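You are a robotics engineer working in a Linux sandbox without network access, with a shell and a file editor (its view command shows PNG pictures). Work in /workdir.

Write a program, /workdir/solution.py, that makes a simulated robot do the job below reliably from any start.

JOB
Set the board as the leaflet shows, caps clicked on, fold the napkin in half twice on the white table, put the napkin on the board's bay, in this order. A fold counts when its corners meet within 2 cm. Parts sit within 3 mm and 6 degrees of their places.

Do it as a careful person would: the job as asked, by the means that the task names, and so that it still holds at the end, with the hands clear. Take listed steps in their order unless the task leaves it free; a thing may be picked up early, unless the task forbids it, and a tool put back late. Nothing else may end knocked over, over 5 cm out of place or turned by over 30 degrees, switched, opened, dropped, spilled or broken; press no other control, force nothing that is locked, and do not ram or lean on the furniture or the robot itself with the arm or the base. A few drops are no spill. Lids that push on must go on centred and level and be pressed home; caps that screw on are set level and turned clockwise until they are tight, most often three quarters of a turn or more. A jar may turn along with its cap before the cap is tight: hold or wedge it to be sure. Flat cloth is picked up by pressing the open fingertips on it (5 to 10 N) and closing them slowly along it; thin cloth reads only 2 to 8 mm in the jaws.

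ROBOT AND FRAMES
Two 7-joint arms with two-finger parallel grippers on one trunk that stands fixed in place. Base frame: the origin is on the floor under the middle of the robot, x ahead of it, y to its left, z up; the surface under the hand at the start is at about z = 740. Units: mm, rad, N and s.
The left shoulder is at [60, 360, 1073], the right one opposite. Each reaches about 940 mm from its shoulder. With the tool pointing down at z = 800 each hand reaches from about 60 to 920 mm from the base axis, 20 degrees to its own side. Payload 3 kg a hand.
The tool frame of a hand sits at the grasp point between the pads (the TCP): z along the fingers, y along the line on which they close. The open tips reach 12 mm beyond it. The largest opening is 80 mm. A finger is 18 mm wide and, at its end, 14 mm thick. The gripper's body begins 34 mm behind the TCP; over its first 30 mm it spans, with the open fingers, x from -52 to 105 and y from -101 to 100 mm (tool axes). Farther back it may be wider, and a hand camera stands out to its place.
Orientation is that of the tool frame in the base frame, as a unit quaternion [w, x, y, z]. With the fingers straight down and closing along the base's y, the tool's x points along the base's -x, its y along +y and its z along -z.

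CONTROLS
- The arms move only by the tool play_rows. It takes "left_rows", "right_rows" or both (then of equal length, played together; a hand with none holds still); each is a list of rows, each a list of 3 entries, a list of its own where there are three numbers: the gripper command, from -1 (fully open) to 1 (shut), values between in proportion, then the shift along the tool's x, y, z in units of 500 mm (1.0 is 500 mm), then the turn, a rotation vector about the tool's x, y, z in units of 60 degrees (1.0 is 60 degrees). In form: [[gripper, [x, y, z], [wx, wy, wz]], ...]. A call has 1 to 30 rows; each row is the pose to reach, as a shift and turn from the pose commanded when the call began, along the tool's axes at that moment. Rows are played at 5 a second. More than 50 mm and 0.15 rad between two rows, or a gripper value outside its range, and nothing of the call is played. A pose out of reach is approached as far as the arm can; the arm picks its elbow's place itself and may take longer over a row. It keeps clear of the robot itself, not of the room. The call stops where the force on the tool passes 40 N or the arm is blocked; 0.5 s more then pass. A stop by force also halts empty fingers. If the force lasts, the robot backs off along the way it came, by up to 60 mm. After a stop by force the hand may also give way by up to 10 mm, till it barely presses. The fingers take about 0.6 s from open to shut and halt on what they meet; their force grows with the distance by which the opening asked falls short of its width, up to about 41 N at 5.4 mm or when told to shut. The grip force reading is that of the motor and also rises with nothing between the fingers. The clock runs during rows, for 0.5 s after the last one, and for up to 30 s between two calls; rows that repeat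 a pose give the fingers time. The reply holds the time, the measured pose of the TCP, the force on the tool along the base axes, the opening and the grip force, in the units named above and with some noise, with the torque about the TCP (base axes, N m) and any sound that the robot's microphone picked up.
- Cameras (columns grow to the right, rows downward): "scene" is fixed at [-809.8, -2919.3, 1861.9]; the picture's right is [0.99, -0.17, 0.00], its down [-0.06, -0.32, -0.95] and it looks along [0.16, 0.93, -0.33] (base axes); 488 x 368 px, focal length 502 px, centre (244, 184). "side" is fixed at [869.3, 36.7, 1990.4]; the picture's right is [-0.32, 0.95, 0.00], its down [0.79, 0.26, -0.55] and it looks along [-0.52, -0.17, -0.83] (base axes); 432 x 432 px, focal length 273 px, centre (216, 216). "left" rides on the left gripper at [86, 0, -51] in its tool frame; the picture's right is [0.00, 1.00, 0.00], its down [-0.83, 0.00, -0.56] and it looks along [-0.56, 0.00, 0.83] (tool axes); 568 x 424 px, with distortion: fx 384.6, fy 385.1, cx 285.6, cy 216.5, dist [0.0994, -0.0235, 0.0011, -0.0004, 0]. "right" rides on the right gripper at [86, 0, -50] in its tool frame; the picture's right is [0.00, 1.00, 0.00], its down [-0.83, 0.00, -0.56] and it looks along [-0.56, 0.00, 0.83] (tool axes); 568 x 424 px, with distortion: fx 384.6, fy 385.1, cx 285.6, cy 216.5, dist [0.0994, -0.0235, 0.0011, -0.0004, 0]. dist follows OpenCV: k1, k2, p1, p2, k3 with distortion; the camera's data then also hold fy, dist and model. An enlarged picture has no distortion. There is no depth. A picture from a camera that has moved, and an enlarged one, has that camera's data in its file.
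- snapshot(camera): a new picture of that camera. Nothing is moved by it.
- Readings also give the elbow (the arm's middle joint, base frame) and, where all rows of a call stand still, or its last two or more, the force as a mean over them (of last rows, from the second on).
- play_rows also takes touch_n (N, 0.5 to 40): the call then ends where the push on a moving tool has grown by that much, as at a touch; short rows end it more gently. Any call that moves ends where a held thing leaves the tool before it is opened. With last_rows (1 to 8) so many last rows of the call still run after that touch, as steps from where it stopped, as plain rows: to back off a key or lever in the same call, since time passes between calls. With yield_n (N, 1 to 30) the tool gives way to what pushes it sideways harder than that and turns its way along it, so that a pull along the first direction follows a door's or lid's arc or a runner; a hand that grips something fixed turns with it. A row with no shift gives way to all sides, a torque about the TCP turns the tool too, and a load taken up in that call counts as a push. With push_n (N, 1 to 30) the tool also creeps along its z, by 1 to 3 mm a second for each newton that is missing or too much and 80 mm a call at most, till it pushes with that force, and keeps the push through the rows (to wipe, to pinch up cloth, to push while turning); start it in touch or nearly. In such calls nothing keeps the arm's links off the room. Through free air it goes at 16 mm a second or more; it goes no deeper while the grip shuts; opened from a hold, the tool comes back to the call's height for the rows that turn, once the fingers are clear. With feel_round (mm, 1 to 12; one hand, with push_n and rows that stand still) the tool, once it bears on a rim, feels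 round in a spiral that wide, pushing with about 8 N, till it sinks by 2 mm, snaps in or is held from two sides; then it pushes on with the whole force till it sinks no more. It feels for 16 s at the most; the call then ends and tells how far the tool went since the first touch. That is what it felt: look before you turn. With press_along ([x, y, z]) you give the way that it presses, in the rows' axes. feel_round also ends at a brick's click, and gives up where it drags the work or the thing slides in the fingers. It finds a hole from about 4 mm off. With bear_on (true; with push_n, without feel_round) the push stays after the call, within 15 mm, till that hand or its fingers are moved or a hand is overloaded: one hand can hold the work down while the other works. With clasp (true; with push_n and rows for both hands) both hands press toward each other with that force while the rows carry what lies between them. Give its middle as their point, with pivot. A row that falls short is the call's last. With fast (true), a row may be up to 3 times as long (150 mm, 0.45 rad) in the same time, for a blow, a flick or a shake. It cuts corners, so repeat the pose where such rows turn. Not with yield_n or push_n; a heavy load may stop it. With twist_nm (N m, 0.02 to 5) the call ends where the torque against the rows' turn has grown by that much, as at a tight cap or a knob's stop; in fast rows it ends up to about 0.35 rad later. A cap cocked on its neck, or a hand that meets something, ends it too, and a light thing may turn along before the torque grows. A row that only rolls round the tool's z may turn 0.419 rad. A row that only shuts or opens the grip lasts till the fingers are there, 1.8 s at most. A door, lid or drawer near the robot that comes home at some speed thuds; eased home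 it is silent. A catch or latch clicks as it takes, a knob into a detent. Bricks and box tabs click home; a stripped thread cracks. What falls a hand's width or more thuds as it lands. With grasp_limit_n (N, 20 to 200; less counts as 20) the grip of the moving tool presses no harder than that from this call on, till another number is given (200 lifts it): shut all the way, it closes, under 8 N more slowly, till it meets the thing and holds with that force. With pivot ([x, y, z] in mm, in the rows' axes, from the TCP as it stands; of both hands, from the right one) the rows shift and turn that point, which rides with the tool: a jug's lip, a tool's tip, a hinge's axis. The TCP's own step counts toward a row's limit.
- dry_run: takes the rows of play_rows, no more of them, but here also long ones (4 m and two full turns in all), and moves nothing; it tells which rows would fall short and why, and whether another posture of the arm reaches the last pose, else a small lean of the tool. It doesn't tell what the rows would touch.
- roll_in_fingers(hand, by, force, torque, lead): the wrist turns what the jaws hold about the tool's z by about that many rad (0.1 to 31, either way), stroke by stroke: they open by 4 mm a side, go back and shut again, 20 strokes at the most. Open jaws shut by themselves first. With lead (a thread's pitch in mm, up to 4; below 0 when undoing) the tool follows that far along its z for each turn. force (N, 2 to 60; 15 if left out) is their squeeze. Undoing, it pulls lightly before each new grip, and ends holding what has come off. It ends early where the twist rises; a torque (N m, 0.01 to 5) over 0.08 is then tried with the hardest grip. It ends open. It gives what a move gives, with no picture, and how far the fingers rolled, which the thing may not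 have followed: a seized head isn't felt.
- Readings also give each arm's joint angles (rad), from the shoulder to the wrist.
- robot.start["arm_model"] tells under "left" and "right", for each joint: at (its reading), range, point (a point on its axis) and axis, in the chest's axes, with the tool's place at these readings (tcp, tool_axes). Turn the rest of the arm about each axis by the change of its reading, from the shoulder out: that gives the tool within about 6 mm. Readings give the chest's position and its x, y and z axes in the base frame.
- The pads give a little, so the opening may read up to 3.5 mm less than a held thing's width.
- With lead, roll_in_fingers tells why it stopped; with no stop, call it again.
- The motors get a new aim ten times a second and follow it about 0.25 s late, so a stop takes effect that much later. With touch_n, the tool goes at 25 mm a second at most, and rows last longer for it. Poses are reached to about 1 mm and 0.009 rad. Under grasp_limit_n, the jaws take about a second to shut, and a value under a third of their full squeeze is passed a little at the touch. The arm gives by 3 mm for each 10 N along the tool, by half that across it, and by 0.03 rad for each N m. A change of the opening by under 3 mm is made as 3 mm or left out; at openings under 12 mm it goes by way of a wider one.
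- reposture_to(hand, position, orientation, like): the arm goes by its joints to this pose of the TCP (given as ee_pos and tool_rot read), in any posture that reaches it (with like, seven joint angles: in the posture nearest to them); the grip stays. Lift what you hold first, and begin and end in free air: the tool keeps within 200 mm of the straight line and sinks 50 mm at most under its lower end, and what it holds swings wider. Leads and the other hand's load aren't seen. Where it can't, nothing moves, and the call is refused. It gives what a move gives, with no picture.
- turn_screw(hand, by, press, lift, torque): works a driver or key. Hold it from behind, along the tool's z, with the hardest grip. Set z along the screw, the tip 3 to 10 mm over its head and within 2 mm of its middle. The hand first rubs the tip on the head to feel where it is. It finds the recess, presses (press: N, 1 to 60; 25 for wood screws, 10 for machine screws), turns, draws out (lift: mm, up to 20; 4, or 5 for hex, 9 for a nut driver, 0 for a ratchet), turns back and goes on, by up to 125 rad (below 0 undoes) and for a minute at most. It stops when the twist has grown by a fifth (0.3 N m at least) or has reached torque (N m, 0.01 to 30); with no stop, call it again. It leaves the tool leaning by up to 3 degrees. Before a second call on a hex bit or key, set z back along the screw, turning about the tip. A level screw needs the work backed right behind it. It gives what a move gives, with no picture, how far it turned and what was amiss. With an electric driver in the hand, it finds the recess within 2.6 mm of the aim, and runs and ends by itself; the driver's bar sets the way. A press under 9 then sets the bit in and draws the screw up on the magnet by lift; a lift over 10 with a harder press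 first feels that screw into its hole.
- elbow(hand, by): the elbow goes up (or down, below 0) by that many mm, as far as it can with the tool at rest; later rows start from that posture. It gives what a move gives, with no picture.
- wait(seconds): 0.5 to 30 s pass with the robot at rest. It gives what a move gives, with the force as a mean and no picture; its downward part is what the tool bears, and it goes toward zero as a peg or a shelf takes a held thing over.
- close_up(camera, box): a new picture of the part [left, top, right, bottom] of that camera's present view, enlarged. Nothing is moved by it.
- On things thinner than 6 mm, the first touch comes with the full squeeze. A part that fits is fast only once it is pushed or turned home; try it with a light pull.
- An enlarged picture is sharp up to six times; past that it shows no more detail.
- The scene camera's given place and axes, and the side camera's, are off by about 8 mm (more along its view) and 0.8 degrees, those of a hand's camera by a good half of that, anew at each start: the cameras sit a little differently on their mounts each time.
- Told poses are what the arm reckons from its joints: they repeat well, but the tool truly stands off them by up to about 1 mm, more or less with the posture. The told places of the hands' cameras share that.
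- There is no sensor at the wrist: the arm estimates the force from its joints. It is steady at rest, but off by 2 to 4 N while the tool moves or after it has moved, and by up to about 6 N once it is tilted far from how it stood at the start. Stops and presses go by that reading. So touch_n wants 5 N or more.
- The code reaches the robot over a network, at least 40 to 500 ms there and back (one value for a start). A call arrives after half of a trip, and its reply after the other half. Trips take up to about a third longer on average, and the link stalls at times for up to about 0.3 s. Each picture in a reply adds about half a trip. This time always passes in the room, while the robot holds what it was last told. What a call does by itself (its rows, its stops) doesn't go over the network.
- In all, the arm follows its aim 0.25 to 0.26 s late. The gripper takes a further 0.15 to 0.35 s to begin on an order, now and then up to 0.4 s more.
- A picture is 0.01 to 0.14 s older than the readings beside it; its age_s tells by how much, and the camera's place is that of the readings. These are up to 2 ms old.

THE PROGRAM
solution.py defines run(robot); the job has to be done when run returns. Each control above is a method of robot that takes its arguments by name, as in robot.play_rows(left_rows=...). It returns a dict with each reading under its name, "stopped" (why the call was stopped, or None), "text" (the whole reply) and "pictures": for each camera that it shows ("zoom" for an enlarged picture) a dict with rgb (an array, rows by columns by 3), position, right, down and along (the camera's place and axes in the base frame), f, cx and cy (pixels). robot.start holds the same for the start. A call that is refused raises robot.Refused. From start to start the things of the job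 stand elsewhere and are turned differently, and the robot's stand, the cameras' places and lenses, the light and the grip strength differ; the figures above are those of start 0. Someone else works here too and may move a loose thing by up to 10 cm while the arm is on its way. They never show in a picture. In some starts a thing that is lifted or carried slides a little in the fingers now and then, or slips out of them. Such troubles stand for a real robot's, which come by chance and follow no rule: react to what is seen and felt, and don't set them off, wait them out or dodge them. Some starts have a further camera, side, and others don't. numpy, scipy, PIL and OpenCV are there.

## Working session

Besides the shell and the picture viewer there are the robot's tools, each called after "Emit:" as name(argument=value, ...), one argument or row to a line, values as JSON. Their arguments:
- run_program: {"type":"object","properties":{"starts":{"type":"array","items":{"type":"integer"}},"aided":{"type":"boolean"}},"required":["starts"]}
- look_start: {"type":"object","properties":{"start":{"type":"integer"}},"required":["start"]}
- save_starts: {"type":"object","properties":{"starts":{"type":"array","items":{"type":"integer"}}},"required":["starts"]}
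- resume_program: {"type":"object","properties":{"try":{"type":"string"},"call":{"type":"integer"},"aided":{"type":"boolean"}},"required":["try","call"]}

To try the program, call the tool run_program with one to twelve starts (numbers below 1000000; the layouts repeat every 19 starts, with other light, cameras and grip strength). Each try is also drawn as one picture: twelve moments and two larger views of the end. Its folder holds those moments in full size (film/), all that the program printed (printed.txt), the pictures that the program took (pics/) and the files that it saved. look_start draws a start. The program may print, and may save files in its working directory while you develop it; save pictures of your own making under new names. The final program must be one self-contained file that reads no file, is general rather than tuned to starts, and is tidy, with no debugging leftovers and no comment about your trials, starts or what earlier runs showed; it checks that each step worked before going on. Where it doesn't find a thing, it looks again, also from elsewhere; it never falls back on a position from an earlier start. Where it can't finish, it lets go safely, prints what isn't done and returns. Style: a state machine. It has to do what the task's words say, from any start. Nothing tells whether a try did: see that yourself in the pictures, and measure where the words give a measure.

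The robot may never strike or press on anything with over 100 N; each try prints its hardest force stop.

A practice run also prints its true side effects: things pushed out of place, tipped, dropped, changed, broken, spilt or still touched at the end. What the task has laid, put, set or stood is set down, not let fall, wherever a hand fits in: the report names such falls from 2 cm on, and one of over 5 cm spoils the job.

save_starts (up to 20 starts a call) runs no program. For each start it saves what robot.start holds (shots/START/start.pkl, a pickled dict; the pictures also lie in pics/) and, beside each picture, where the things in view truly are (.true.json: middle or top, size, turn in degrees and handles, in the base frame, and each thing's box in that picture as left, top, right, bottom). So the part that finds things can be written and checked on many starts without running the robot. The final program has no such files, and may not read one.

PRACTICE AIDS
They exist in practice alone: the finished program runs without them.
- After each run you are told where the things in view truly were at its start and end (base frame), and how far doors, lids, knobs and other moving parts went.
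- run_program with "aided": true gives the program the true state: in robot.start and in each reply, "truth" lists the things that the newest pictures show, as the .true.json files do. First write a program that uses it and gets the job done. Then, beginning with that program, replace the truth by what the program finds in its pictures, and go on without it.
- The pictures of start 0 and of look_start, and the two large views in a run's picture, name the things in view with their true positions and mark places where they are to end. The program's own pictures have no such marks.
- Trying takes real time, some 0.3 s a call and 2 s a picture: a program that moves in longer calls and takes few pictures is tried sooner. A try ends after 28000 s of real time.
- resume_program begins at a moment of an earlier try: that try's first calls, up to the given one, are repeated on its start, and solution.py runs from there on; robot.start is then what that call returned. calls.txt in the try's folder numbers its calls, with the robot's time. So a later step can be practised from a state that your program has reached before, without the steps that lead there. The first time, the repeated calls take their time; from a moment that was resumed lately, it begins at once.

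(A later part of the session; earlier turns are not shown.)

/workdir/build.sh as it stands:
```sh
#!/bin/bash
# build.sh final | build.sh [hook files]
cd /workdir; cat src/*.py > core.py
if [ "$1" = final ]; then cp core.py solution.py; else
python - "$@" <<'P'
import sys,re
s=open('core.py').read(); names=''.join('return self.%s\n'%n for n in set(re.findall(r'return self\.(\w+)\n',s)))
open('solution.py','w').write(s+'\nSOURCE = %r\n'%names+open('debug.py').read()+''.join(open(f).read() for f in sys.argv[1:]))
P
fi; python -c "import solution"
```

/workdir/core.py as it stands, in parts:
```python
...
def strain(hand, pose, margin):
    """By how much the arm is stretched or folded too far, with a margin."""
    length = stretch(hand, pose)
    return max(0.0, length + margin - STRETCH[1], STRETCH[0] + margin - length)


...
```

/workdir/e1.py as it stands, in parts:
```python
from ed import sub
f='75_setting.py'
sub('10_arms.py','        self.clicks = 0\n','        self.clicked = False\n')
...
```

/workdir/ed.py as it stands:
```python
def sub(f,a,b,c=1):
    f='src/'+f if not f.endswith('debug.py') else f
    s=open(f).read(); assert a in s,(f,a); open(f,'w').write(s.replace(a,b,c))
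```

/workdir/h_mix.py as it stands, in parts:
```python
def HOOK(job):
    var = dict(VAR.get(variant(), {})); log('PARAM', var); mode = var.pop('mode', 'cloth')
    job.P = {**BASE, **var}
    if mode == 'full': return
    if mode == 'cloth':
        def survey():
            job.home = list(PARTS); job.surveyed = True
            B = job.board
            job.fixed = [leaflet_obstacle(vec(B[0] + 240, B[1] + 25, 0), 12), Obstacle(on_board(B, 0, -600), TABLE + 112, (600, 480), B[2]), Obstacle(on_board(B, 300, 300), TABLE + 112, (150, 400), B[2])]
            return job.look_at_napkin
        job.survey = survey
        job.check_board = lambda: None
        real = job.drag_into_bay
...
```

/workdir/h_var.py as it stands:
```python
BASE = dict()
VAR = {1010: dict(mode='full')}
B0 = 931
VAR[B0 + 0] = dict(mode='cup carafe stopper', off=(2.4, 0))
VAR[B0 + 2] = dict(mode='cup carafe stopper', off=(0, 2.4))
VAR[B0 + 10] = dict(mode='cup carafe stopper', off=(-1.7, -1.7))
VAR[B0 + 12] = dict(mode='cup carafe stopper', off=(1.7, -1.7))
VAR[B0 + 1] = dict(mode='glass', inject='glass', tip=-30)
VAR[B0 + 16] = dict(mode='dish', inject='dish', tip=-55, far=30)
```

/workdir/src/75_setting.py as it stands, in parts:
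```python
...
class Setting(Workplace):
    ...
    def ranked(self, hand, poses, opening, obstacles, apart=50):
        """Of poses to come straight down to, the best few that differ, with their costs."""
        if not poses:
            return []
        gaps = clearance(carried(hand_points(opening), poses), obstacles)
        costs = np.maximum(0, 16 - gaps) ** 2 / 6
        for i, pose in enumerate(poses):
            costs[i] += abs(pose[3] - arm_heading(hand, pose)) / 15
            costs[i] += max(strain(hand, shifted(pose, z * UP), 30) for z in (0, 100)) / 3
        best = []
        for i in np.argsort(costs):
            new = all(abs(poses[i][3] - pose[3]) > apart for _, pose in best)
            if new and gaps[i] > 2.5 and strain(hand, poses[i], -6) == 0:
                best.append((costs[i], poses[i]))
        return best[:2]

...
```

Emit:
run_program(
  starts=[931,933,941,943,932,947],
  aided=true,
)

```text
start 931: the program ran to its end; ended at 336 s after 186 calls; force stops 0; side effects: none; picture: runs/048_start931/film.png
truly, at the start (base frame, mm): small martini glass middle [675.0, 221.0, 796.0], turned 63.0 degrees; copper cup middle [652.0, -4.0, 761.0], turned 176.0 degrees; olive dish middle [451.0, -311.0, 753.0], turned 173.0 degrees; vermouth atomiser middle [384.0, -331.0, 778.0], turned -99.0 degrees; small carafe middle [777.0, -339.0, 784.0], turned -33.0 degrees; carafe stopper middle [765.0, 179.0, 752.0], turned 30.0 degrees; atomiser cap middle [721.0, -190.0, 752.0], turned -12.0 degrees; napkin middle [478.0, 105.0, 740.0], its own corners [[345.0, 241.0, 741.0], [341.0, -19.0, 742.0], [604.0, -26.0, 741.0], [608.0, 234.0, 741.0]], 100% lying open; white table top [675.0, 410.0, 740.0], turned 90.0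 degrees; board's bay top [450.0, -160.0, 753.0], turned -90.0 degrees; small holder middle [660.0, 104.0, 746.0], turned -90.0 degrees; lemon bitters bottle middle [525.0, -495.0, 792.0], turned 12.0 degrees; plum bitters bottle middle [607.0, -495.0, 792.0], turned 12.0 degrees; orange bitters bottle middle [690.0, -495.0, 792.0], turned 0.0 degrees; martini board middle [515.0, -160.0, 751.0], turned -90.0 degrees
truly, at the end (base frame, mm): small martini glass middle [675.0, 221.0, 796.0], turned 63.0 degrees; copper cup middle [641.0, -222.0, 774.0], turned 149.0 degrees; olive dish middle [451.0, -311.0, 753.0], turned 173.0 degrees; vermouth atomiser middle [384.0, -331.0, 778.0], turned -99.0 degrees; small carafe middle [640.0, -222.0, 801.0], turned -20.0 degrees; carafe stopper middle [640.0, -222.0, 846.0], turned -41.0 degrees; atomiser cap middle [721.0, -190.0, 752.0], turned -12.0 degrees; napkin middle [478.0, 105.0, 740.0], its own corners [[345.0, 241.0, 741.0], [341.0, -19.0, 742.0], [604.0, -26.0, 741.0], [608.0, 234.0, 741.0]], 100% lying open; white table top [675.0, 410.0, 740.0], turned 90.0 degrees; board's bay top [450.0, -160.0, 753.0], turned -90.0 degrees; martini board middle [515.0, -160.0, 751.0], turned -90.0 degrees; green t-shirt middle [504.0, 601.0, 753.0], its own corners (two of the hem, then the upper outer ends) [[699.0, 376.0, 742.0], [699.0, 796.0, 741.0], [379.0, 855.0, 752.0], [394.0, 368.0, 776.0]], the middle of its top edge [367.0, 611.0, 743.0], 45% lying open; leaflet middle [927.0, -137.0, 873.0], turned -91.0 degrees; plum bitters bottle middle [607.0, -495.0, 792.0], turned 12.0 degrees; orange bitters bottle middle [690.0, -495.0, 792.0], turned 0.0 degrees; lemon bitters bottle middle [525.0, -495.0, 792.0],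 turned 12.0 degrees

start 933: the program ran to its end; ended at 275 s after 159 calls; force stops 0; side effects: none; picture: runs/048_start933/film.png
truly, at the start (base frame, mm): small martini glass middle [785.0, 134.0, 796.0], turned -175.0 degrees; copper cup middle [778.0, -26.0, 761.0], turned 86.0 degrees; olive dish middle [707.0, -414.0, 753.0], turned -30.0 degrees; vermouth atomiser middle [626.0, -387.0, 778.0], turned -37.0 degrees; small carafe middle [775.0, -312.0, 784.0], turned -162.0 degrees; carafe stopper middle [762.0, -199.0, 752.0], turned -86.0 degrees; atomiser cap middle [632.0, -71.0, 752.0], turned -122.0 degrees; napkin middle [508.0, 109.0, 740.0], its own corners [[383.0, 253.0, 741.0], [364.0, -6.0, 742.0], [626.0, -30.0, 741.0], [645.0, 230.0, 741.0]], 100% lying open; white table top [725.0, 360.0, 740.0], turned 90.0 degrees; board's bay top [500.0, -210.0, 753.0], turned -90.0 degrees; martini board middle [565.0, -210.0, 751.0], turned -90.0 degrees; lemon bitters bottle middle [575.0, -545.0, 792.0], turned 12.0 degrees; small holder middle [710.0, 54.0, 746.0], turned -90.0 degrees; plum bitters bottle middle [657.0, -545.0, 792.0], turned 12.0 degrees; orange bitters bottle middle [740.0, -545.0, 792.0], turned 0.0 degrees; leaflet middle [926.0, -186.0, 873.0], turned -89.0 degrees
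truly, at the end (base frame, mm): small martini glass middle [785.0, 134.0, 796.0], turned -175.0 degrees; copper cup middle [691.0, -271.0, 774.0], turned 74.0 degrees; olive dish middle [707.0, -414.0, 753.0], turned -30.0 degrees; vermouth atomiser middle [626.0, -387.0, 778.0], turned -37.0 degrees; small carafe middle [691.0, -273.0, 801.0], turned -158.0 degrees; carafe stopper middle [691.0, -273.0, 846.0], turned -86.0 degrees; atomiser cap middle [632.0, -71.0, 752.0], turned -122.0 degrees; napkin middle [508.0, 109.0, 740.0], its own corners [[383.0, 253.0, 741.0], [364.0, -6.0, 742.0], [626.0, -30.0, 741.0], [645.0, 230.0, 741.0]], 100% lying open; white table top [725.0, 360.0, 740.0], turned 90.0 degrees; board's bay top [500.0, -210.0, 753.0], turned -90.0 degrees; martini board middle [565.0, -210.0, 751.0], turned -90.0 degrees; leaflet middle [926.0, -186.0, 873.0], turned -89.0 degrees; plum bitters bottle middle [657.0, -545.0, 792.0], turned 12.0 degrees; orange bitters bottle middle [740.0, -545.0, 792.0], turned 0.0 degrees; green t-shirt middle [554.0, 551.0, 753.0], its own corners (two of the hem, then the upper outer ends) [[748.0, 326.0, 742.0], [749.0, 747.0, 741.0], [429.0, 805.0, 752.0], [444.0, 318.0, 776.0]], the middle of its top edge [417.0, 562.0, 743.0], 45% lying open; lemon bitters bottle middle [575.0, -545.0, 792.0], turned 12.0 degrees

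start 941: the program ran to its end; ended at 289 s after 151 calls; force stops 0; side effects: none; picture: runs/048_start941/film.png
truly, at the start (base frame, mm): small martini glass middle [777.0, 265.0, 796.0], turned -62.0 degrees; copper cup middle [772.0, -3.0, 761.0], turned 90.0 degrees; olive dish middle [559.0, -376.0, 753.0], turned -140.0 degrees; vermouth atomiser middle [779.0, -314.0, 778.0], turned -68.0 degrees; small carafe middle [703.0, -343.0, 784.0], turned -47.0 degrees; carafe stopper middle [820.0, 55.0, 752.0], turned 27.0 degrees; atomiser cap middle [630.0, -24.0, 752.0], turned 112.0 degrees; napkin middle [581.0, 178.0, 740.0], its own corners [[454.0, 320.0, 741.0], [438.0, 61.0, 742.0], [700.0, 41.0, 741.0], [716.0, 300.0, 741.0]], 100% lying open; white table top [775.0, 410.0, 740.0], turned 90.0 degrees; board's bay top [550.0, -160.0, 753.0], turned -90.0 degrees; blue dust cap middle [512.0, -520.0, 757.0], turned 90.0 degrees; lemon bitters bottle middle [625.0, -495.0, 792.0], turned 12.0 degrees; martini board middle [615.0, -160.0, 751.0], turned -90.0 degrees; orange dasher middle [564.0, -520.0, 772.0], turned 90.0 degrees; green dasher middle [564.0, -570.0, 772.0], turned 90.0 degrees; small holder middle [760.0, 104.0, 746.0], turned -90.0 degrees
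truly, at the end (base frame, mm): small martini glass middle [777.0, 265.0, 796.0], turned -62.0 degrees; copper cup middle [740.0, -222.0, 774.0], turned 50.0 degrees; olive dish middle [559.0, -376.0, 753.0], turned -140.0 degrees; vermouth atomiser middle [779.0, -314.0, 778.0], turned -68.0 degrees; small carafe middle [740.0, -223.0, 801.0], turned -40.0 degrees; carafe stopper middle [740.0, -223.0, 846.0], turned 10.0 degrees; napkin middle [581.0, 178.0, 740.0], its own corners [[454.0, 320.0, 741.0], [438.0, 61.0, 742.0], [700.0, 41.0, 741.0], [716.0, 300.0, 741.0]], 100% lying open; white table top [775.0, 410.0, 740.0], turned 90.0 degrees; board's bay top [550.0, -160.0, 753.0], turned -90.0 degrees; martini board middle [615.0, -160.0, 751.0], turned -90.0 degrees; leaflet middle [988.0, -75.0, 873.0], turned -78.0 degrees; plum bitters bottle middle [707.0, -495.0, 792.0], turned 12.0 degrees; orange bitters bottle middle [790.0, -495.0, 792.0], turned 0.0 degrees; lemon bitters bottle middle [625.0, -495.0, 792.0], turned 12.0 degrees; green t-shirt middle [604.0, 601.0, 753.0], its own corners (two of the hem, then the upper outer ends) [[798.0, 376.0, 742.0], [799.0, 797.0, 741.0], [479.0, 855.0, 752.0], [494.0, 368.0, 776.0]], the middle of its top edge [467.0, 612.0, 743.0], 45% lying open; small holder middle [760.0, 104.0, 746.0], turned -90.0 degrees

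start 943: the program ran to its end; ended at 329 s after 185 calls; force stops 0; side effects: none; picture: runs/048_start943/film.png
truly, at the start (base frame, mm): small martini glass middle [812.0, 380.0, 796.0], turned -36.0 degrees; copper cup middle [639.0, 455.0, 761.0], turned 118.0 degrees; olive dish middle [650.0, -183.0, 753.0], turned 70.0 degrees; vermouth atomiser middle [487.0, -179.0, 778.0], turned -68.0 degrees; small carafe middle [782.0, -111.0, 784.0], turned 27.0 degrees; carafe stopper middle [611.0, 302.0, 753.0], turned 10.0 degrees; atomiser cap middle [621.0, 189.0, 753.0], turned -64.0 degrees; napkin middle [528.0, 255.0, 740.0], its own corners [[395.0, 391.0, 741.0], [391.0, 131.0, 742.0], [654.0, 124.0, 741.0], [657.0, 384.0, 741.0]], 100% lying open; white table top [725.0, 560.0, 740.0], turned 90.0 degrees; board's bay top [500.0, -10.0, 753.0], turned -90.0 degrees; martini board middle [565.0, -10.0, 751.0], turned -90.0 degrees; plum bitters bottle middle [657.0, -345.0, 792.0], turned 12.0 degrees; lemon bitters bottle middle [575.0, -345.0, 792.0], turned 12.0 degrees; orange bitters bottle middle [740.0, -345.0, 792.0], turned 0.0 degrees; small holder middle [710.0, 254.0, 746.0], turned -90.0 degrees; leaflet middle [951.0, 12.0, 873.0], turned -88.0 degrees
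truly, at the end (base frame, mm): small martini glass middle [812.0, 380.0, 796.0], turned -36.0 degrees; copper cup middle [691.0, -72.0, 774.0], turned 73.0 degrees; olive dish middle [650.0, -183.0, 753.0], turned 70.0 degrees; vermouth atomiser middle [487.0, -179.0, 778.0], turned -68.0 degrees; small carafe middle [690.0, -72.0, 801.0], turned 34.0 degrees; carafe stopper middle [690.0, -72.0, 846.0], turned -18.0 degrees; napkin middle [528.0, 255.0, 740.0], its own corners [[395.0, 391.0, 741.0], [391.0, 131.0, 742.0], [654.0, 124.0, 741.0], [657.0, 384.0, 741.0]], 100% lying open; white table top [725.0, 560.0, 740.0], turned 90.0 degrees; board's bay top [500.0, -10.0, 753.0], turned -90.0 degrees; martini board middle [565.0, -10.0, 751.0], turned -90.0 degrees; orange dust cap middle [462.0, -570.0, 757.0], turned 90.0 degrees; leaflet middle [951.0, 12.0, 873.0], turned -88.0 degrees; blue dasher middle [514.0, -570.0, 772.0], turned 90.0 degrees; purple dust cap middle [462.0, -520.0, 757.0], turned 90.0 degrees; red dasher middle [514.0, -520.0, 772.0], turned 90.0 degrees; yellow dust cap middle [462.0, -470.0, 757.0], turned 90.0 degrees
carry: it slipped out of the fingers

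start 932: the program ran to its end; ended at 218 s after 116 calls; force stops 0; side effects: none; picture: runs/048_start932/film.png
truly, at the start (base frame, mm): small martini glass middle [709.0, 279.0, 796.0], turned 79.0 degrees; copper cup middle [762.0, 52.0, 761.0], turned 104.0 degrees; olive dish middle [568.0, -259.0, 753.0], turned -177.0 degrees; vermouth atomiser middle [781.0, -254.0, 778.0], turned -109.0 degrees; small carafe middle [774.0, -190.0, 784.0], turned -75.0 degrees; carafe stopper middle [772.0, 239.0, 752.0], turned 61.0 degrees; atomiser cap middle [604.0, 44.0, 753.0], turned -51.0 degrees; napkin middle [528.0, 155.0, 740.0], its own corners [[395.0, 291.0, 741.0], [391.0, 31.0, 742.0], [654.0, 24.0, 741.0], [658.0, 284.0, 741.0]], 100% lying open; white table top [725.0, 460.0, 740.0], turned 90.0 degrees; board's bay top [500.0, -110.0, 753.0], turned -90.0 degrees; martini board middle [565.0, -110.0, 751.0], turned -90.0 degrees; plum bitters bottle middle [657.0, -445.0, 792.0], turned 12.0 degrees; lemon bitters bottle middle [575.0, -445.0, 792.0], turned 12.0 degrees; orange bitters bottle middle [740.0, -445.0, 792.0], turned 0.0 degrees; small holder middle [710.0, 154.0, 746.0], turned -90.0 degrees; leaflet middle [941.0, -18.0, 873.0], turned -97.0 degrees
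truly, at the end (base frame, mm): small martini glass middle [689.0, -44.0, 809.0], turned 41.0 degrees; copper cup middle [762.0, 52.0, 761.0], turned 104.0 degrees; olive dish middle [568.0, -259.0, 753.0], turned -177.0 degrees; vermouth atomiser middle [781.0, -254.0, 778.0], turned -109.0 degrees; small carafe middle [774.0, -190.0, 784.0], turned -75.0 degrees; napkin middle [528.0, 155.0, 740.0], its own corners [[395.0, 291.0, 741.0], [391.0, 31.0, 742.0], [654.0, 24.0, 741.0], [658.0, 284.0, 741.0]], 100% lying open; white table top [725.0, 460.0, 740.0], turned 90.0 degrees; board's bay top [500.0, -110.0, 753.0], turned -90.0 degrees; martini board middle [565.0, -110.0, 751.0], turned -90.0 degrees; leaflet middle [941.0, -18.0, 873.0], turned -97.0 degrees; small holder middle [710.0, 154.0, 746.0], turned -90.0 degrees; yellow dust cap middle [462.0, -570.0, 757.0], turned 90.0 degrees; purple dust cap middle [462.0, -620.0, 757.0], turned 90.0 degrees; purple dasher middle [514.0, -570.0, 772.0], turned 90.0 degrees; red dust cap middle [462.0, -520.0, 757.0], turned 90.0 degrees; red dasher middle [514.0, -620.0, 772.0], turned 90.0 degrees
carry: it slipped out of the fingers

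start 947: the program ran to its end; ended at 274 s after 143 calls; force stops 0; side effects: none; picture: runs/048_start947/film.png
truly, at the start (base frame, mm): small martini glass middle [696.0, 199.0, 796.0], turned 175.0 degrees; copper cup middle [587.0, -7.0, 761.0], turned 92.0 degrees; olive dish middle [484.0, -321.0, 753.0], turned -49.0 degrees; vermouth atomiser middle [308.0, -356.0, 778.0], turned -62.0 degrees; small carafe middle [618.0, -333.0, 784.0], turned -51.0 degrees; napkin middle [428.0, 105.0, 740.0], its own corners [[295.0, 241.0, 741.0], [291.0, -19.0, 742.0], [554.0, -26.0, 741.0], [558.0, 234.0, 741.0]], 100% lying open; white table top [625.0, 410.0, 740.0], turned 90.0 degrees; board's bay top [400.0, -160.0, 753.0], turned -90.0 degrees; martini board middle [465.0, -160.0, 751.0], turned -90.0 degrees; lemon bitters bottle middle [475.0, -495.0, 792.0], turned 12.0 degrees; plum bitters bottle middle [557.0, -495.0, 792.0], turned 12.0 degrees; small holder middle [610.0, 104.0, 746.0], turned -90.0 degrees; orange bitters bottle middle [640.0, -495.0, 792.0], turned 0.0 degrees; leaflet middle [768.0, -132.0, 873.0], turned -92.0 degrees
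truly, at the end (base frame, mm): small martini glass middle [696.0, 199.0, 796.0], turned 175.0 degrees; copper cup middle [587.0, -7.0, 761.0], turned 92.0 degrees; olive dish middle [530.0, -154.0, 766.0], turned 83.0 degrees; vermouth atomiser middle [308.0, -356.0, 778.0], turned -62.0 degrees; small carafe middle [618.0, -333.0, 784.0], turned -51.0 degrees; carafe stopper middle [480.0, 108.0, 753.0], turned -177.0 degrees; atomiser cap middle [530.0, 204.0, 753.0], turned -122.0 degrees; napkin middle [428.0, 105.0, 740.0], its own corners [[295.0, 241.0, 741.0], [291.0, -19.0, 742.0], [554.0, -26.0, 741.0], [558.0, 234.0, 741.0]], 100% lying open; white table top [625.0, 410.0, 740.0], turned 90.0 degrees; board's bay top [400.0, -160.0, 753.0], turned -90.0 degrees; martini board middle [465.0, -160.0, 751.0], turned -90.0 degrees; leaflet middle [768.0, -132.0, 873.0], turned -92.0 degrees; green t-shirt middle [454.0, 601.0, 753.0], its own corners (two of the hem, then the upper outer ends) [[648.0, 376.0, 742.0], [649.0, 796.0, 741.0], [329.0, 855.0, 752.0], [344.0, 368.0, 776.0]], the middle of its top edge [317.0, 612.0, 743.0], 45% lying open; small holder middle [610.0, 104.0, 746.0], turned -90.0 degrees; plum bitters bottle middle [557.0, -495.0, 792.0], turned 12.0 degrees; lemon bitters bottle middle [475.0, -495.0, 792.0], turned 12.0 degrees
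carry: injected
```

```bash
cd /workdir; for s in 931 933 941 943; do echo == $s; grep -A22 -m1 'STATE centre_carafe' runs/048_start$s/log.txt | cut -c1-190; done | head -70; for s in 932 947; do echo == $s; grep -E 'STATE (inject|search|examine|fetch|release|put_back)|FAIL|NOTE (scan|dish|glass)' runs/048_start$s/log.txt | cut -c1-200; done
```

```text
== 931
STATE centre_carafe stopper t=319 real=512
  t=321.4 [3]  r [643.1, -221.5, 884.3] F=[0.4, 0.1, 0.2] T=[-0.1, 0.08, -0.08] w=40.0 gf=0.1
  t=323.7 [8] {'touch_n': 8} r [642.2, -221.5, 853.7] F=[-0.3, -0.3, -0.9] T=[-0.14, -0.01, 0.02] w=37.0 gf=0.0
  t=325.8 [2] {'grasp_limit_n': 28} r [642.1, -221.6, 853.7] F=[-0.5, 0.0, -0.8] T=[-0.18, -0.02, 0.03] w=20.9 gf=25.0
  t=327.6 [5]  r [639.6, -222.5, 857.2] F=[-0.3, 0.7, -0.6] T=[-0.07, 0.1, -0.1] w=20.9 gf=25.3
  t=329.8 [7] {'touch_n': 5.5} r [638.9, -222.4, 853.4] F=[-1.0, 0.1, 4.6] T=[-0.15, 0.04, 0.02] w=20.9 gf=24.5
  t=331.3 [2]  r [638.9, -222.5, 851.5] F=[0.2, -0.1, -0.1] T=[0.01, 0.02, -0.01] w=32.9 gf=0.0
  t=333.1 [5]  r [638.6, -221.7, 892.7] F=[0.0, -0.4, -0.8] T=[-0.03, 0.11, -0.15] w=32.9 gf=0.1
  t=334.5 [1]  r [638.5, -221.7, 928.7] F=[0.7, -1.1, 0.4] T=[0.04, 0.12, -0.14] w=80.0 gf=0.0
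  t=335.6 [2]  r [638.5, -221.7, 928.6] F=[0.5, -1.2, 0.5] T=[0.05, 0.11, -0.13] w=80.0 gf=0.1
  SHOT 38 right centre_carafe [640.0, -222.0, 846.0] tilt 0 [[345, 241, 741], [341, -19, 742], [604, -26, 741], [608, 234, 741]]
NOTE refresh stopper True [ 639.3 -222.2  834. ] 0.47
STATE centre_carafe stopper t=336 real=535
STATE choose stopper t=336 real=535
== 933
STATE centre_carafe stopper t=258 real=424
  t=260.4 [2]  r [692.9, -272.0, 883.7] F=[0.8, -1.1, 0.8] T=[0.08, 0.02, 0.0] w=39.5 gf=0.1
  t=262.6 [7] {'touch_n': 8} r [692.2, -271.9, 853.9] F=[-1.0, 1.1, -2.3] T=[-0.21, -0.03, 0.14] w=39.5 gf=0.0
  t=264.3 [2] {'grasp_limit_n': 28} r [692.2, -271.8, 853.8] F=[-1.0, 1.3, -2.2] T=[-0.23, -0.03, 0.13] w=21.0 gf=26.2
  t=266.0 [5]  r [691.2, -274.0, 857.1] F=[-1.1, -0.6, -2.5] T=[-0.01, -0.02, 0.04] w=21.0 gf=26.1
  t=268.1 [7] {'touch_n': 5.5} r [690.6, -273.9, 853.7] F=[-0.4, -0.8, 2.4] T=[-0.06, 0.07, 0.1] w=21.0 gf=25.8
  t=269.7 [2]  r [690.2, -273.6, 851.5] F=[0.0, -0.7, -1.5] T=[-0.05, 0.11, 0.17] w=33.0 gf=0.1
  t=271.4 [5]  r [690.3, -273.6, 893.7] F=[-2.0, -0.4, 0.4] T=[0.04, -0.16, -0.09] w=33.0 gf=0.0
  t=273.0 [1]  r [689.9, -273.9, 928.5] F=[0.2, -0.1, -1.1] T=[-0.01, -0.06, 0.0] w=79.9 gf=0.0
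  t=274.1 [2]  r [689.9, -273.8, 928.4] F=[0.2, -0.2, -1.2] T=[-0.01, -0.06, 0.0] w=79.9 gf=0.1
  SHOT 34 right centre_carafe [691.0, -273.0, 846.0] tilt 0 [[383, 253, 741], [364, -6, 742], [626, -30, 741], [645, 230, 741]]
NOTE refresh stopper True [ 691.  -274.8  834. ] 0.52
STATE centre_carafe stopper t=274 real=450
STATE choose stopper t=274 real=450
== 941
STATE centre_carafe stopper t=289 real=459
STATE choose stopper t=289 real=459
== 943
STATE centre_carafe stopper t=315 real=505
  t=316.3 [2]  l [693.2, -72.3, 884.9] F=[0.4, -1.4, 2.3] T=[0.04, 0.0, 0.06] w=38.1 gf=0.0
  t=318.5 [8] {'touch_n': 8} l [692.9, -72.1, 853.7] F=[-0.5, -2.8, 0.1] T=[0.17, -0.24, -0.05] w=38.1 gf=0.0
  t=320.0 [2] {'grasp_limit_n': 28} l [692.9, -72.1, 853.8] F=[-0.6, -2.7, 0.1] T=[0.16, -0.25, -0.05] w=20.9 gf=31.0
  t=321.6 [5]  l [690.4, -72.9, 856.9] F=[-0.6, -1.4, -0.4] T=[0.13, -0.22, -0.18] w=20.9 gf=31.0
  t=323.7 [7] {'touch_n': 5.5} l [690.9, -72.2, 853.6] F=[-0.3, -1.6, 4.5] T=[0.15, -0.07, -0.09] w=20.9 gf=30.9
  t=324.9 [2]  l [690.0, -71.4, 850.9] F=[0.9, -1.3, 0.9] T=[0.07, 0.06, -0.01] w=33.0 gf=0.1
  t=326.5 [5]  l [690.7, -71.6, 892.8] F=[0.3, -1.9, 0.1] T=[0.29, 0.17, 0.11] w=33.0 gf=0.1
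  t=327.9 [1]  l [690.4, -71.3, 928.4] F=[1.3, -0.5, -0.4] T=[0.14, 0.07, -0.01] w=79.6 gf=0.1
  t=328.9 [2]  l [690.3, -71.4, 928.3] F=[1.4, -0.5, -0.4] T=[0.14, 0.08, 0.0] w=79.6 gf=0.0
  SHOT 40 left centre_carafe [690.0, -72.0, 846.0] tilt 0 [[395, 391, 741], [391, 131, 742], [654, 124, 741], [657, 384, 741]]
NOTE refresh stopper True [691.3 -72.3 834. ] 0.48
STATE centre_carafe stopper t=329 real=526
STATE choose stopper t=329 real=526
== 932
NOTE glass left [709.1 283.1 833.   -6.8   0. ] [689.7 -45.3 846.  -32.8   0. ] True 0
STATE inject
STATE search glass t=134 real=201
NOTE scan glass 0.29 [707.4 276.5 796. ] [0. 0. 1.] 0.14 [710.8 220.2 769. ] [0.8 0.6 0. ] 0.13 [732.9 140.9 769. ] [ 0.5 -0.9  0. ]
STATE examine glass t=142 real=225
NOTE scan glass 0.32 [706.8 276.3 796. ] [0. 0. 1.] 0.10 [711.8 208.8 769. ] [-1.  -0.1  0. ] 0.10 [749.4 283.6 769. ] [ 1.  -0.2  0. ]
NOTE glass left [706.8 276.3 833.   -7.4   0. ] [689.7 -45.3 846.  -32.8   0. ] True 0
STATE release glass t=212 real=339
== 947
NOTE dish right [ 484.3 -322.6  764.     5.     0. ] [ 531.7 -156.1  777.    23.4    0. ] True 14
STATE inject
STATE search dish t=154 real=234
NOTE scan dish 0.51 [ 499.6 -324.4  763.1] [ 1.  -0.2  0.1] 0.20 [ 500.4 -322.4  761.5] [-1.   0.2 -0.2] 0.18 [ 500.1 -327.1  753.8] [0.  0.2 1. ]
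STATE examine dish t=163 real=250
NOTE scan dish 0.52 [ 500.2 -324.6  763.1] [ 1.  -0.2  0.1] 0.22 [ 497.8 -326.4  765.2] [-1.   0.1 -0.1] 0.16 [ 505.3 -325.3  754.2] [ 0.2 -0.1  1. ]
NOTE dish right [ 510.5 -326.5  764.4  -10.2  -20. ] [ 505.5 -324.2  771.6    4.6   32.5] False 55
STATE release dish t=210 real=325
STATE examine dish t=213 real=329
NOTE scan dish 0.64 [ 497.3 -326.1  753.5] [0. 0. 1.] 0.25 [ 499.6 -327.2  754.8] [ 0.2 -0.1 -1. ] 0.21 [ 493.8 -320.2  760.6] [ 0.4 -0.9 -0.3]
NOTE dish right [ 497.3 -326.1  764.     4.4    0. ] [ 531.7 -156.1  777.    23.4    0. ] True 14
STATE release dish t=267 real=418
```

```bash
cd /workdir; python - <<'E'
s=open('h_mix.py').read()
s=s.replace("""    if mode == 'full': return
""","""    if 'until' in job.P:
        inspect0 = job.inspect
        def inspect():
            n = inspect0()
            return None if job.part.name == job.P['until'] else n
        job.inspect = inspect
    if mode == 'full': return
""")
open('h_mix.py','w').write(s)
open('h_var.py','w').write('''BASE = dict()
VAR = {1010: dict(mode='full', until='cap'), -1: dict(mode='full', until='cap')}
B0 = 950
VAR[B0 + 1] = dict(mode='glass', inject='glass', tip=-45, far=60)
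VAR[B0 + 0] = dict(mode='glass', inject='glass', tip=35, far=60)
VAR[B0 + 16] = dict(mode='glass', inject='glass', tip=-45, far=100)
VAR[B0 + 11] = dict(mode='glass', inject='glass', tip=-45, far=200)
''')
E
./build.sh h_mix.py h_var.py; sed -n 60,92p runs/047_start1010/calls.txt | tr '\n' ';'
```

```text
60 102.9 s play_rows;61 103.9 s play_rows;62 104.0 s snapshot;63 119.8 s play_rows;64 124.3 s play_rows;65 125.3 s play_rows;66 125.4 s snapshot;67 128.7 s play_rows;68 129.8 s play_rows;69 129.9 s snapshot;70 138.9 s dry_run;71 142.9 s play_rows;72 143.9 s play_rows;73 144.0 s snapshot;74 145.5 s play_rows;75 146.7 s play_rows;76 146.8 s snapshot;77 148.3 s play_rows;78 149.9 s play_rows;79 153.6 s play_rows;80 154.6 s play_rows;81 154.7 s snapshot;82 158.0 s play_rows;83 159.0 s play_rows;84 159.1 s snapshot;85 167.3 s play_rows;86 172.4 s play_rows;87 173.4 s play_rows;88 173.5 s snapshot;89 180.1 s dry_run;90 181.9 s play_rows;91 183.7 s play_rows;92 183.8 s snapshot;
```

Emit:
resume_program(
  try="047_start1010",
  call=84,
  aided=true,
)

```text
start 1010: the program ran to its end; ended at 359 s after 90 calls; force stops 0; side effects: none; picture: runs/049_start1010/film.png
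truly, at the start (base frame, mm): small martini glass middle [855.0, 405.0, 796.0], turned -81.0 degrees; copper cup middle [835.0, 103.0, 761.0], turned 161.0 degrees; olive dish middle [632.0, -213.0, 753.0], turned -172.0 degrees; vermouth atomiser middle [541.0, -228.0, 778.0], turned -148.0 degrees; small carafe middle [847.0, -214.0, 784.0], turned 24.0 degrees; carafe stopper middle [716.0, 207.0, 753.0], turned -82.0 degrees; atomiser cap middle [866.0, -131.0, 752.0], turned -118.0 degrees; napkin middle [628.0, 205.0, 740.0], its own corners [[495.0, 341.0, 741.0], [491.0, 81.0, 742.0], [754.0, 74.0, 741.0], [758.0, 334.0, 741.0]], 100% lying open; white table top [825.0, 510.0, 740.0], turned 90.0 degrees; board's bay top [600.0, -60.0, 753.0], turned -90.0 degrees; lemon bitters bottle middle [675.0, -395.0, 792.0], turned 12.0 degrees; orange dasher middle [614.0, -420.0, 772.0], turned 90.0 degrees; blue dust cap middle [562.0, -420.0, 757.0], turned 90.0 degrees; plum bitters bottle middle [757.0, -395.0, 792.0], turned 12.0 degrees; green dasher middle [614.0, -470.0, 772.0], turned 90.0 degrees; martini board middle [665.0, -60.0, 751.0], turned -90.0 degrees
truly, at the end (base frame, mm): small martini glass middle [855.0, 405.0, 796.0], turned -81.0 degrees; copper cup middle [835.0, 103.0, 761.0], turned 161.0 degrees; olive dish middle [632.0, -213.0, 753.0], turned -172.0 degrees; vermouth atomiser middle [541.0, -228.0, 778.0], turned -148.0 degrees; small carafe middle [847.0, -214.0, 784.0], turned 24.0 degrees; atomiser cap middle [896.0, -67.0, 752.0], turned -139.0 degrees; napkin middle [628.0, 205.0, 740.0], its own corners [[495.0, 341.0, 741.0], [491.0, 81.0, 742.0], [754.0, 74.0, 741.0], [758.0, 334.0, 741.0]], 100% lying open; white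 table top [825.0, 510.0, 740.0], turned 90.0 degrees; board's bay top [600.0, -60.0, 753.0], turned -90.0 degrees; purple dust cap middle [562.0, -570.0, 757.0], turned 90.0 degrees; orange dust cap middle [562.0, -620.0, 757.0], turned 90.0 degrees; yellow dust cap middle [562.0, -520.0, 757.0], turned 90.0 degrees; red dust cap middle [562.0, -470.0, 757.0], turned 90.0 degrees; red dasher middle [614.0, -570.0, 772.0], turned 90.0 degrees; blue dasher middle [614.0, -620.0, 772.0], turned 90.0 degrees; dasher holder middle [588.0, -545.0, 747.0], turned -90.0 degrees
fetch: no hand gets at the cap
fetch: no hand gets at the cap
fetch: no hand gets at the cap
fetch: no hand gets at the cap
fetch: no hand gets at the cap
fetch: no hand gets at the cap
Not done: cup, carafe, stopper, glass, dish, atomiser, cap, napkin.
```

```bash
cd /workdir; grep -E 'NOTE|FAIL|dry' runs/049_start1010/log.txt | cut -c1-330 | head -24
```

```text
NOTE [665.6 -60.3   0. ] {'right': array([-1., -9., -2., -2., -4., -3.,  3.]), 'left': array([ 3.,  0., -0.,  6.,  2., -5., -0.])}
NOTE {'cup': [835, 103], 'carafe': [848, -213], 'stopper': [717, 207], 'glass': [857, 405], 'dish': [633, -213], 'atomiser': [543, -228], 'cap': [895, -67]} [([1022.0, -24.0], [100.0, 216.0], 8), ([690.0, 527.0], [185.0, 53.0], 1), ([811.0, 205.0], [51.0, 20.0], 90)]
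NOTE scan cap 0.50 [895.7 -67.4 752. ] [-0. -0. -1.] 0.49 [897.2 -68.5 752. ] [0. 0. 1.] 0.38 [902.9 -71.4 746.6] [-0. -0.  1.]
  dry right hand would fall short: row 3, 4, 5, 6, 7 (row 3: joint 7 at its end (1 is at the shoulder); short by 24.0 mm and 0.524 rad; another posture of the arm reaches the last pose)
  dry right hand would fall short: row 3, 4, 5, 6, 7, 8 (row 3: joint 7 at its end (1 is at the shoulder); short by 24.0 mm and 0.524 rad; another posture of the arm reaches the last pose)
  dry right hand would fall short: row 3, 4, 5, 6, 7, 8 (row 3: joint 7 at its end (1 is at the shoulder); short by 24.0 mm and 0.524 rad; another posture of the arm reaches the last pose)
  dry right hand would fall short: row 3, 4, 5, 6, 7, 8 (row 3: joint 7 at its end (1 is at the shoulder); short by 24.0 mm and 0.524 rad; another posture of the arm reaches the last pose)
  dry right hand would fall short: row 3, 4, 5, 6, 7 (row 3: joint 7 at its end (1 is at the shoulder); short by 24.0 mm and 0.524 rad; another posture of the arm reaches the last pose)
  dry right hand would fall short: row 3, 4, 5, 6, 7, 8 (row 3: joint 7 at its end (1 is at the shoulder); short by 24.0 mm and 0.524 rad; another posture of the arm reaches the last pose)
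  dry right hand would fall short: row 3, 4, 5, 6, 7, 8 (row 3: joint 7 at its end (1 is at the shoulder); short by 24.0 mm and 0.524 rad; another posture of the arm reaches the last pose)
  dry right hand would fall short: row 3, 4, 5, 6, 7, 8 (row 3: joint 7 at its end (1 is at the shoulder); short by 24.0 mm and 0.524 rad; another posture of the arm reaches the last pose)
  dry right hand would fall short: row 3, 4, 5, 6, 7 (row 3: joint 7 at its end (1 is at the shoulder); short by 24.0 mm and 0.524 rad; another posture of the arm reaches the last pose)
  dry right hand would fall short: row 3, 4, 5, 6, 7, 8 (row 3: joint 7 at its end (1 is at the shoulder); short by 24.0 mm and 0.524 rad; another posture of the arm reaches the last pose)
  dry right hand would fall short: row 3, 4, 5, 6, 7, 8 (row 3: joint 7 at its end (1 is at the shoulder); short by 24.0 mm and 0.524 rad; another posture of the arm reaches the last pose)
  dry right hand would fall short: row 3, 4, 5, 6, 7, 8 (row 3: joint 7 at its end (1 is at the shoulder); short by 24.0 mm and 0.524 rad; another posture of the arm reaches the last pose)
  dry right hand would fall short: row 3, 4, 5, 6, 7 (row 3: joint 7 at its end (1 is at the shoulder); short by 24.0 mm and 0.524 rad; another posture of the arm reaches the last pose)
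  dry right hand would fall short: row 3, 4, 5, 6, 7, 8 (row 3: joint 7 at its end (1 is at the shoulder); short by 24.0 mm and 0.524 rad; another posture of the arm reaches the last pose)
  dry right hand would fall short: row 3, 4, 5, 6, 7, 8 (row 3: joint 7 at its end (1 is at the shoulder); short by 24.0 mm and 0.524 rad; another posture of the arm reaches the last pose)
  dry right hand would fall short: row 3, 4, 5, 6, 7, 8 (row 3: joint 7 at its end (1 is at the shoulder); short by 24.0 mm and 0.524 rad; another posture of the arm reaches the last pose)
  dry right hand would fall short: row 3, 4, 5, 6, 7 (row 3: joint 7 at its end (1 is at the shoulder); short by 24.0 mm and 0.524 rad; another posture of the arm reaches the last pose)
  dry right hand would fall short: row 3, 4, 5, 6, 7, 8 (row 3: joint 7 at its end (1 is at the shoulder); short by 24.0 mm and 0.524 rad; another posture of the arm reaches the last pose)
  dry right hand would fall short: row 3, 4, 5, 6, 7, 8 (row 3: joint 7 at its end (1 is at the shoulder); short by 24.0 mm and 0.524 rad; another posture of the arm reaches the last pose)
  dry right hand would fall short: row 3, 4, 5, 6, 7, 8 (row 3: joint 7 at its end (1 is at the shoulder); short by 24.0 mm and 0.524 rad; another posture of the arm reaches the last pose)
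  dry right hand would fall short: row 3, 4, 5, 6, 7 (row 3: joint 7 at its end (1 is at the shoulder); short by 24.0 mm and 0.524 rad; another posture of the arm reaches the last pose)
```

```bash
cd /workdir; python - <<'E'
from ed import sub
sub('75_setting.py', """strain(hand, poses[i], -6) == 0:""", """strain(hand, poses[i], -6 if self.awkward else 0) == 0:""")
E
./build.sh h_mix.py h_var.py
```

```text
(no output)
```

Emit:
run_program(
  starts=[950,951,961,966],
  aided=true,
)

```text
start 950: the program ran to its end; ended at 317 s after 166 calls; force stops 0; side effects: none; picture: runs/050_start950/film.png
truly, at the start (base frame, mm): small martini glass middle [675.0, 221.0, 796.0], turned 63.0 degrees; copper cup middle [652.0, -4.0, 761.0], turned 176.0 degrees; olive dish middle [451.0, -311.0, 753.0], turned 173.0 degrees; vermouth atomiser middle [384.0, -331.0, 778.0], turned -99.0 degrees; small carafe middle [777.0, -339.0, 784.0], turned -33.0 degrees; carafe stopper middle [765.0, 179.0, 752.0], turned 30.0 degrees; atomiser cap middle [721.0, -190.0, 752.0], turned -12.0 degrees; napkin middle [478.0, 105.0, 740.0], its own corners [[345.0, 241.0, 741.0], [341.0, -19.0, 742.0], [604.0, -26.0, 741.0], [608.0, 234.0, 741.0]], 100% lying open; white table top [675.0, 410.0, 740.0], turned 90.0 degrees; board's bay top [450.0, -160.0, 753.0], turned -90.0 degrees; small holder middle [660.0, 104.0, 746.0], turned -90.0 degrees; plum bitters bottle middle [607.0, -495.0, 792.0], turned 12.0 degrees; orange bitters bottle middle [690.0, -495.0, 792.0], turned 0.0 degrees; martini board middle [515.0, -160.0, 751.0], turned -90.0 degrees; lemon bitters bottle middle [525.0, -495.0, 792.0], turned 12.0 degrees; leaflet middle [927.0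, -137.0, 873.0], turned -91.0 degrees
truly, at the end (base frame, mm): small martini glass middle [640.0, -94.0, 809.0], turned 138.0 degrees; copper cup middle [652.0, -4.0, 761.0], turned 176.0 degrees; olive dish middle [451.0, -311.0, 753.0], turned 173.0 degrees; vermouth atomiser middle [384.0, -331.0, 778.0], turned -99.0 degrees; small carafe middle [777.0, -339.0, 784.0], turned -33.0 degrees; atomiser cap middle [721.0, -190.0, 752.0], turned -12.0 degrees; napkin middle [478.0, 105.0, 740.0], its own corners [[345.0, 241.0, 741.0], [341.0, -19.0, 742.0], [604.0, -26.0, 741.0], [608.0, 234.0, 741.0]], 100% lying open; white table top [675.0, 410.0, 740.0], turned 90.0 degrees; board's bay top [450.0, -160.0, 753.0], turned -90.0 degrees; martini board middle [515.0, -160.0, 751.0], turned -90.0 degrees; small holder middle [643.0, 104.0, 746.0], turned -75.0 degrees; green dasher middle [464.0, -570.0, 772.0], turned 90.0 degrees; purple dasher middle [464.0, -620.0, 772.0], turned 90.0 degrees; red dust cap middle [412.0, -570.0, 757.0], turned 90.0 degrees; yellow dust cap middle [412.0, -620.0, 757.0], turned 90.0 degrees; orange dasher middle [464.0, -520.0, 772.0], turned 90.0 degrees
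carry: injected

start 951: the program ran to its end; ended at 224 s after 111 calls; force stops 0; side effects: none; picture: runs/050_start951/film.png
truly, at the start (base frame, mm): small martini glass middle [709.0, 279.0, 796.0], turned 79.0 degrees; copper cup middle [762.0, 52.0, 761.0], turned 104.0 degrees; olive dish middle [568.0, -259.0, 753.0], turned -177.0 degrees; vermouth atomiser middle [781.0, -254.0, 778.0], turned -109.0 degrees; small carafe middle [774.0, -190.0, 784.0], turned -75.0 degrees; carafe stopper middle [772.0, 239.0, 752.0], turned 61.0 degrees; atomiser cap middle [604.0, 44.0, 753.0], turned -51.0 degrees; napkin middle [528.0, 155.0, 740.0], its own corners [[395.0, 291.0, 741.0], [391.0, 31.0, 742.0], [654.0, 24.0, 741.0], [658.0, 284.0, 741.0]], 100% lying open; white table top [725.0, 460.0, 740.0], turned 90.0 degrees; board's bay top [500.0, -110.0, 753.0], turned -90.0 degrees; purple dust cap middle [462.0, -620.0, 757.0], turned 90.0 degrees; orange dust cap middle [462.0, -670.0, 757.0], turned 90.0 degrees; yellow dust cap middle [462.0, -570.0, 757.0], turned 90.0 degrees; red dasher middle [514.0, -620.0, 772.0], turned 90.0 degrees; blue dasher middle [514.0, -670.0, 772.0], turned 90.0 degrees; purple dasher middle [514.0, -570.0, 772.0], turned 90.0 degrees
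truly, at the end (base frame, mm): small martini glass middle [689.0, -45.0, 809.0], turned 54.0 degrees; copper cup middle [762.0, 52.0, 761.0], turned 104.0 degrees; olive dish middle [568.0, -259.0, 753.0], turned -177.0 degrees; vermouth atomiser middle [781.0, -254.0, 778.0], turned -109.0 degrees; small carafe middle [774.0, -190.0, 784.0], turned -75.0 degrees; napkin middle [528.0, 155.0, 740.0], its own corners [[395.0, 291.0, 741.0], [391.0, 31.0, 742.0], [654.0, 24.0, 741.0], [658.0, 284.0, 741.0]], 100% lying open; white table top [725.0, 460.0, 740.0], turned 90.0 degrees; board's bay top [500.0, -110.0, 753.0], turned -90.0 degrees; martini board middle [565.0, -110.0, 751.0], turned -90.0 degrees; leaflet middle [941.0, -18.0, 873.0], turned -97.0 degrees; small holder middle [710.0, 154.0, 746.0], turned -90.0 degrees; yellow dust cap middle [462.0, -570.0, 757.0], turned 90.0 degrees; purple dust cap middle [462.0, -620.0, 757.0], turned 90.0 degrees; purple dasher middle [514.0, -570.0, 772.0], turned 90.0 degrees; red dust cap middle [462.0, -520.0, 757.0], turned 90.0 degrees; red dasher middle [514.0, -620.0, 772.0], turned 90.0 degrees
carry: the left hand cannot reach its goal

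start 961: the program ran to its end; ended at 388 s after 178 calls; force stops 0; side effects: none; picture: runs/050_start961/film.png
truly, at the start (base frame, mm): small martini glass middle [633.0, 299.0, 796.0], turned -55.0 degrees; copper cup middle [674.0, -1.0, 761.0], turned 172.0 degrees; olive dish middle [507.0, -335.0, 753.0], turned 180.0 degrees; vermouth atomiser middle [647.0, -304.0, 778.0], turned 41.0 degrees; small carafe middle [742.0, -359.0, 784.0], turned -57.0 degrees; carafe stopper middle [535.0, 109.0, 753.0], turned 116.0 degrees; atomiser cap middle [726.0, -186.0, 752.0], turned -120.0 degrees; napkin middle [478.0, 105.0, 740.0], its own corners [[345.0, 241.0, 741.0], [341.0, -19.0, 742.0], [604.0, -26.0, 741.0], [608.0, 234.0, 741.0]], 100% lying open; white table top [675.0, 410.0, 740.0], turned 90.0 degrees; board's bay top [450.0, -160.0, 753.0], turned -90.0 degrees; small holder middle [660.0, 104.0, 746.0], turned -90.0 degrees; martini board middle [515.0, -160.0, 751.0], turned -90.0 degrees; lemon bitters bottle middle [525.0, -495.0, 792.0], turned 12.0 degrees; plum bitters bottle middle [607.0, -495.0, 792.0], turned 12.0 degrees; orange dasher middle [464.0, -520.0, 772.0], turned 90.0 degrees; orange bitters bottle middle [690.0, -495.0, 792.0], turned 0.0 degrees
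truly, at the end (base frame, mm): small martini glass middle [641.0, -94.0, 809.0], turned -30.0 degrees; copper cup middle [674.0, -1.0, 761.0], turned 172.0 degrees; olive dish middle [507.0, -335.0, 753.0], turned 180.0 degrees; vermouth atomiser middle [647.0, -304.0, 778.0], turned 41.0 degrees; small carafe middle [742.0, -359.0, 784.0], turned -57.0 degrees; atomiser cap middle [726.0, -186.0, 752.0], turned -120.0 degrees; napkin middle [483.0, 105.0, 740.0], its own corners [[351.0, 242.0, 741.0], [344.0, -17.0, 742.0], [607.0, -28.0, 741.0], [614.0, 232.0, 741.0]], 100% lying open; white table top [675.0, 410.0, 740.0], turned 90.0 degrees; board's bay top [450.0, -160.0, 753.0], turned -90.0 degrees; martini board middle [515.0, -160.0, 751.0], turned -90.0 degrees; small holder middle [659.0, 104.0, 746.0], turned -90.0 degrees; leaflet middle [896.0, -90.0, 873.0], turned -96.0 degrees; green t-shirt middle [504.0, 601.0, 753.0], its own corners (two of the hem, then the upper outer ends) [[698.0, 376.0, 742.0], [699.0, 796.0, 741.0], [379.0, 855.0, 752.0], [394.0, 368.0, 776.0]], the middle of its top edge [367.0, 612.0, 743.0], 45% lying open; plum bitters bottle middle [607.0, -495.0, 792.0], turned 12.0 degrees; orange bitters bottle middle [690.0, -495.0, 792.0], turned 0.0 degrees; lemon bitters bottle middle [525.0, -495.0, 792.0], turned 12.0 degrees
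carry: injected

start 966: the program ran to its end; ended at 434 s after 197 calls; force stops 0; side effects: none; picture: runs/050_start966/film.png
truly, at the start (base frame, mm): small martini glass middle [696.0, 199.0, 796.0], turned 175.0 degrees; copper cup middle [587.0, -7.0, 761.0], turned 92.0 degrees; olive dish middle [484.0, -321.0, 753.0], turned -49.0 degrees; vermouth atomiser middle [308.0, -356.0, 778.0], turned -62.0 degrees; small carafe middle [618.0, -333.0, 784.0], turned -51.0 degrees; napkin middle [428.0, 105.0, 740.0], its own corners [[295.0, 241.0, 741.0], [291.0, -19.0, 742.0], [554.0, -26.0, 741.0], [558.0, 234.0, 741.0]], 100% lying open; white table top [625.0, 410.0, 740.0], turned 90.0 degrees; board's bay top [400.0, -160.0, 753.0], turned -90.0 degrees; martini board middle [465.0, -160.0, 751.0], turned -90.0 degrees; lemon bitters bottle middle [475.0, -495.0, 792.0], turned 12.0 degrees; plum bitters bottle middle [557.0, -495.0, 792.0], turned 12.0 degrees; small holder middle [610.0, 104.0, 746.0], turned -90.0 degrees; orange bitters bottle middle [640.0, -495.0, 792.0], turned 0.0 degrees; leaflet middle [768.0, -132.0, 873.0], turned -92.0 degrees; dasher holder middle [388.0, -645.0, 747.0], turned -90.0 degrees; bitters caddy middle [565.0, -680.0, 764.0], turned -90.0 degrees
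truly, at the end (base frame, mm): small martini glass middle [590.0, -95.0, 809.0], turned -135.0 degrees; copper cup middle [587.0, -7.0, 761.0], turned 92.0 degrees; olive dish middle [484.0, -321.0, 753.0], turned -49.0 degrees; vermouth atomiser middle [308.0, -356.0, 778.0], turned -62.0 degrees; small carafe middle [618.0, -333.0, 784.0], turned -51.0 degrees; carafe stopper middle [480.0, 108.0, 753.0], turned -177.0 degrees; atomiser cap middle [530.0, 204.0, 753.0], turned -122.0 degrees; napkin middle [428.0, 105.0, 740.0], its own corners [[295.0, 241.0, 741.0], [291.0, -19.0, 742.0], [554.0, -26.0, 741.0], [558.0, 234.0, 741.0]], 100% lying open; white table top [625.0, 410.0, 740.0], turned 90.0 degrees; board's bay top [400.0, -160.0, 753.0], turned -90.0 degrees; leaflet middle [768.0, -132.0, 873.0], turned -92.0 degrees; martini board middle [465.0, -160.0, 751.0], turned -90.0 degrees; small holder middle [609.0, 104.0, 746.0], turned -90.0 degrees; green t-shirt middle [454.0, 601.0, 753.0], its own corners (two of the hem, then the upper outer ends) [[648.0, 376.0, 742.0], [649.0, 796.0, 741.0], [329.0, 855.0, 752.0], [344.0, 368.0, 776.0]], the middle of its top edge [317.0, 612.0, 743.0], 45% lying open; plum bitters bottle middle [557.0, -495.0, 792.0], turned 12.0 degrees; orange bitters bottle middle [640.0, -495.0, 792.0], turned 0.0 degrees
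find_board: the board is not to be seen
carry: injected
```

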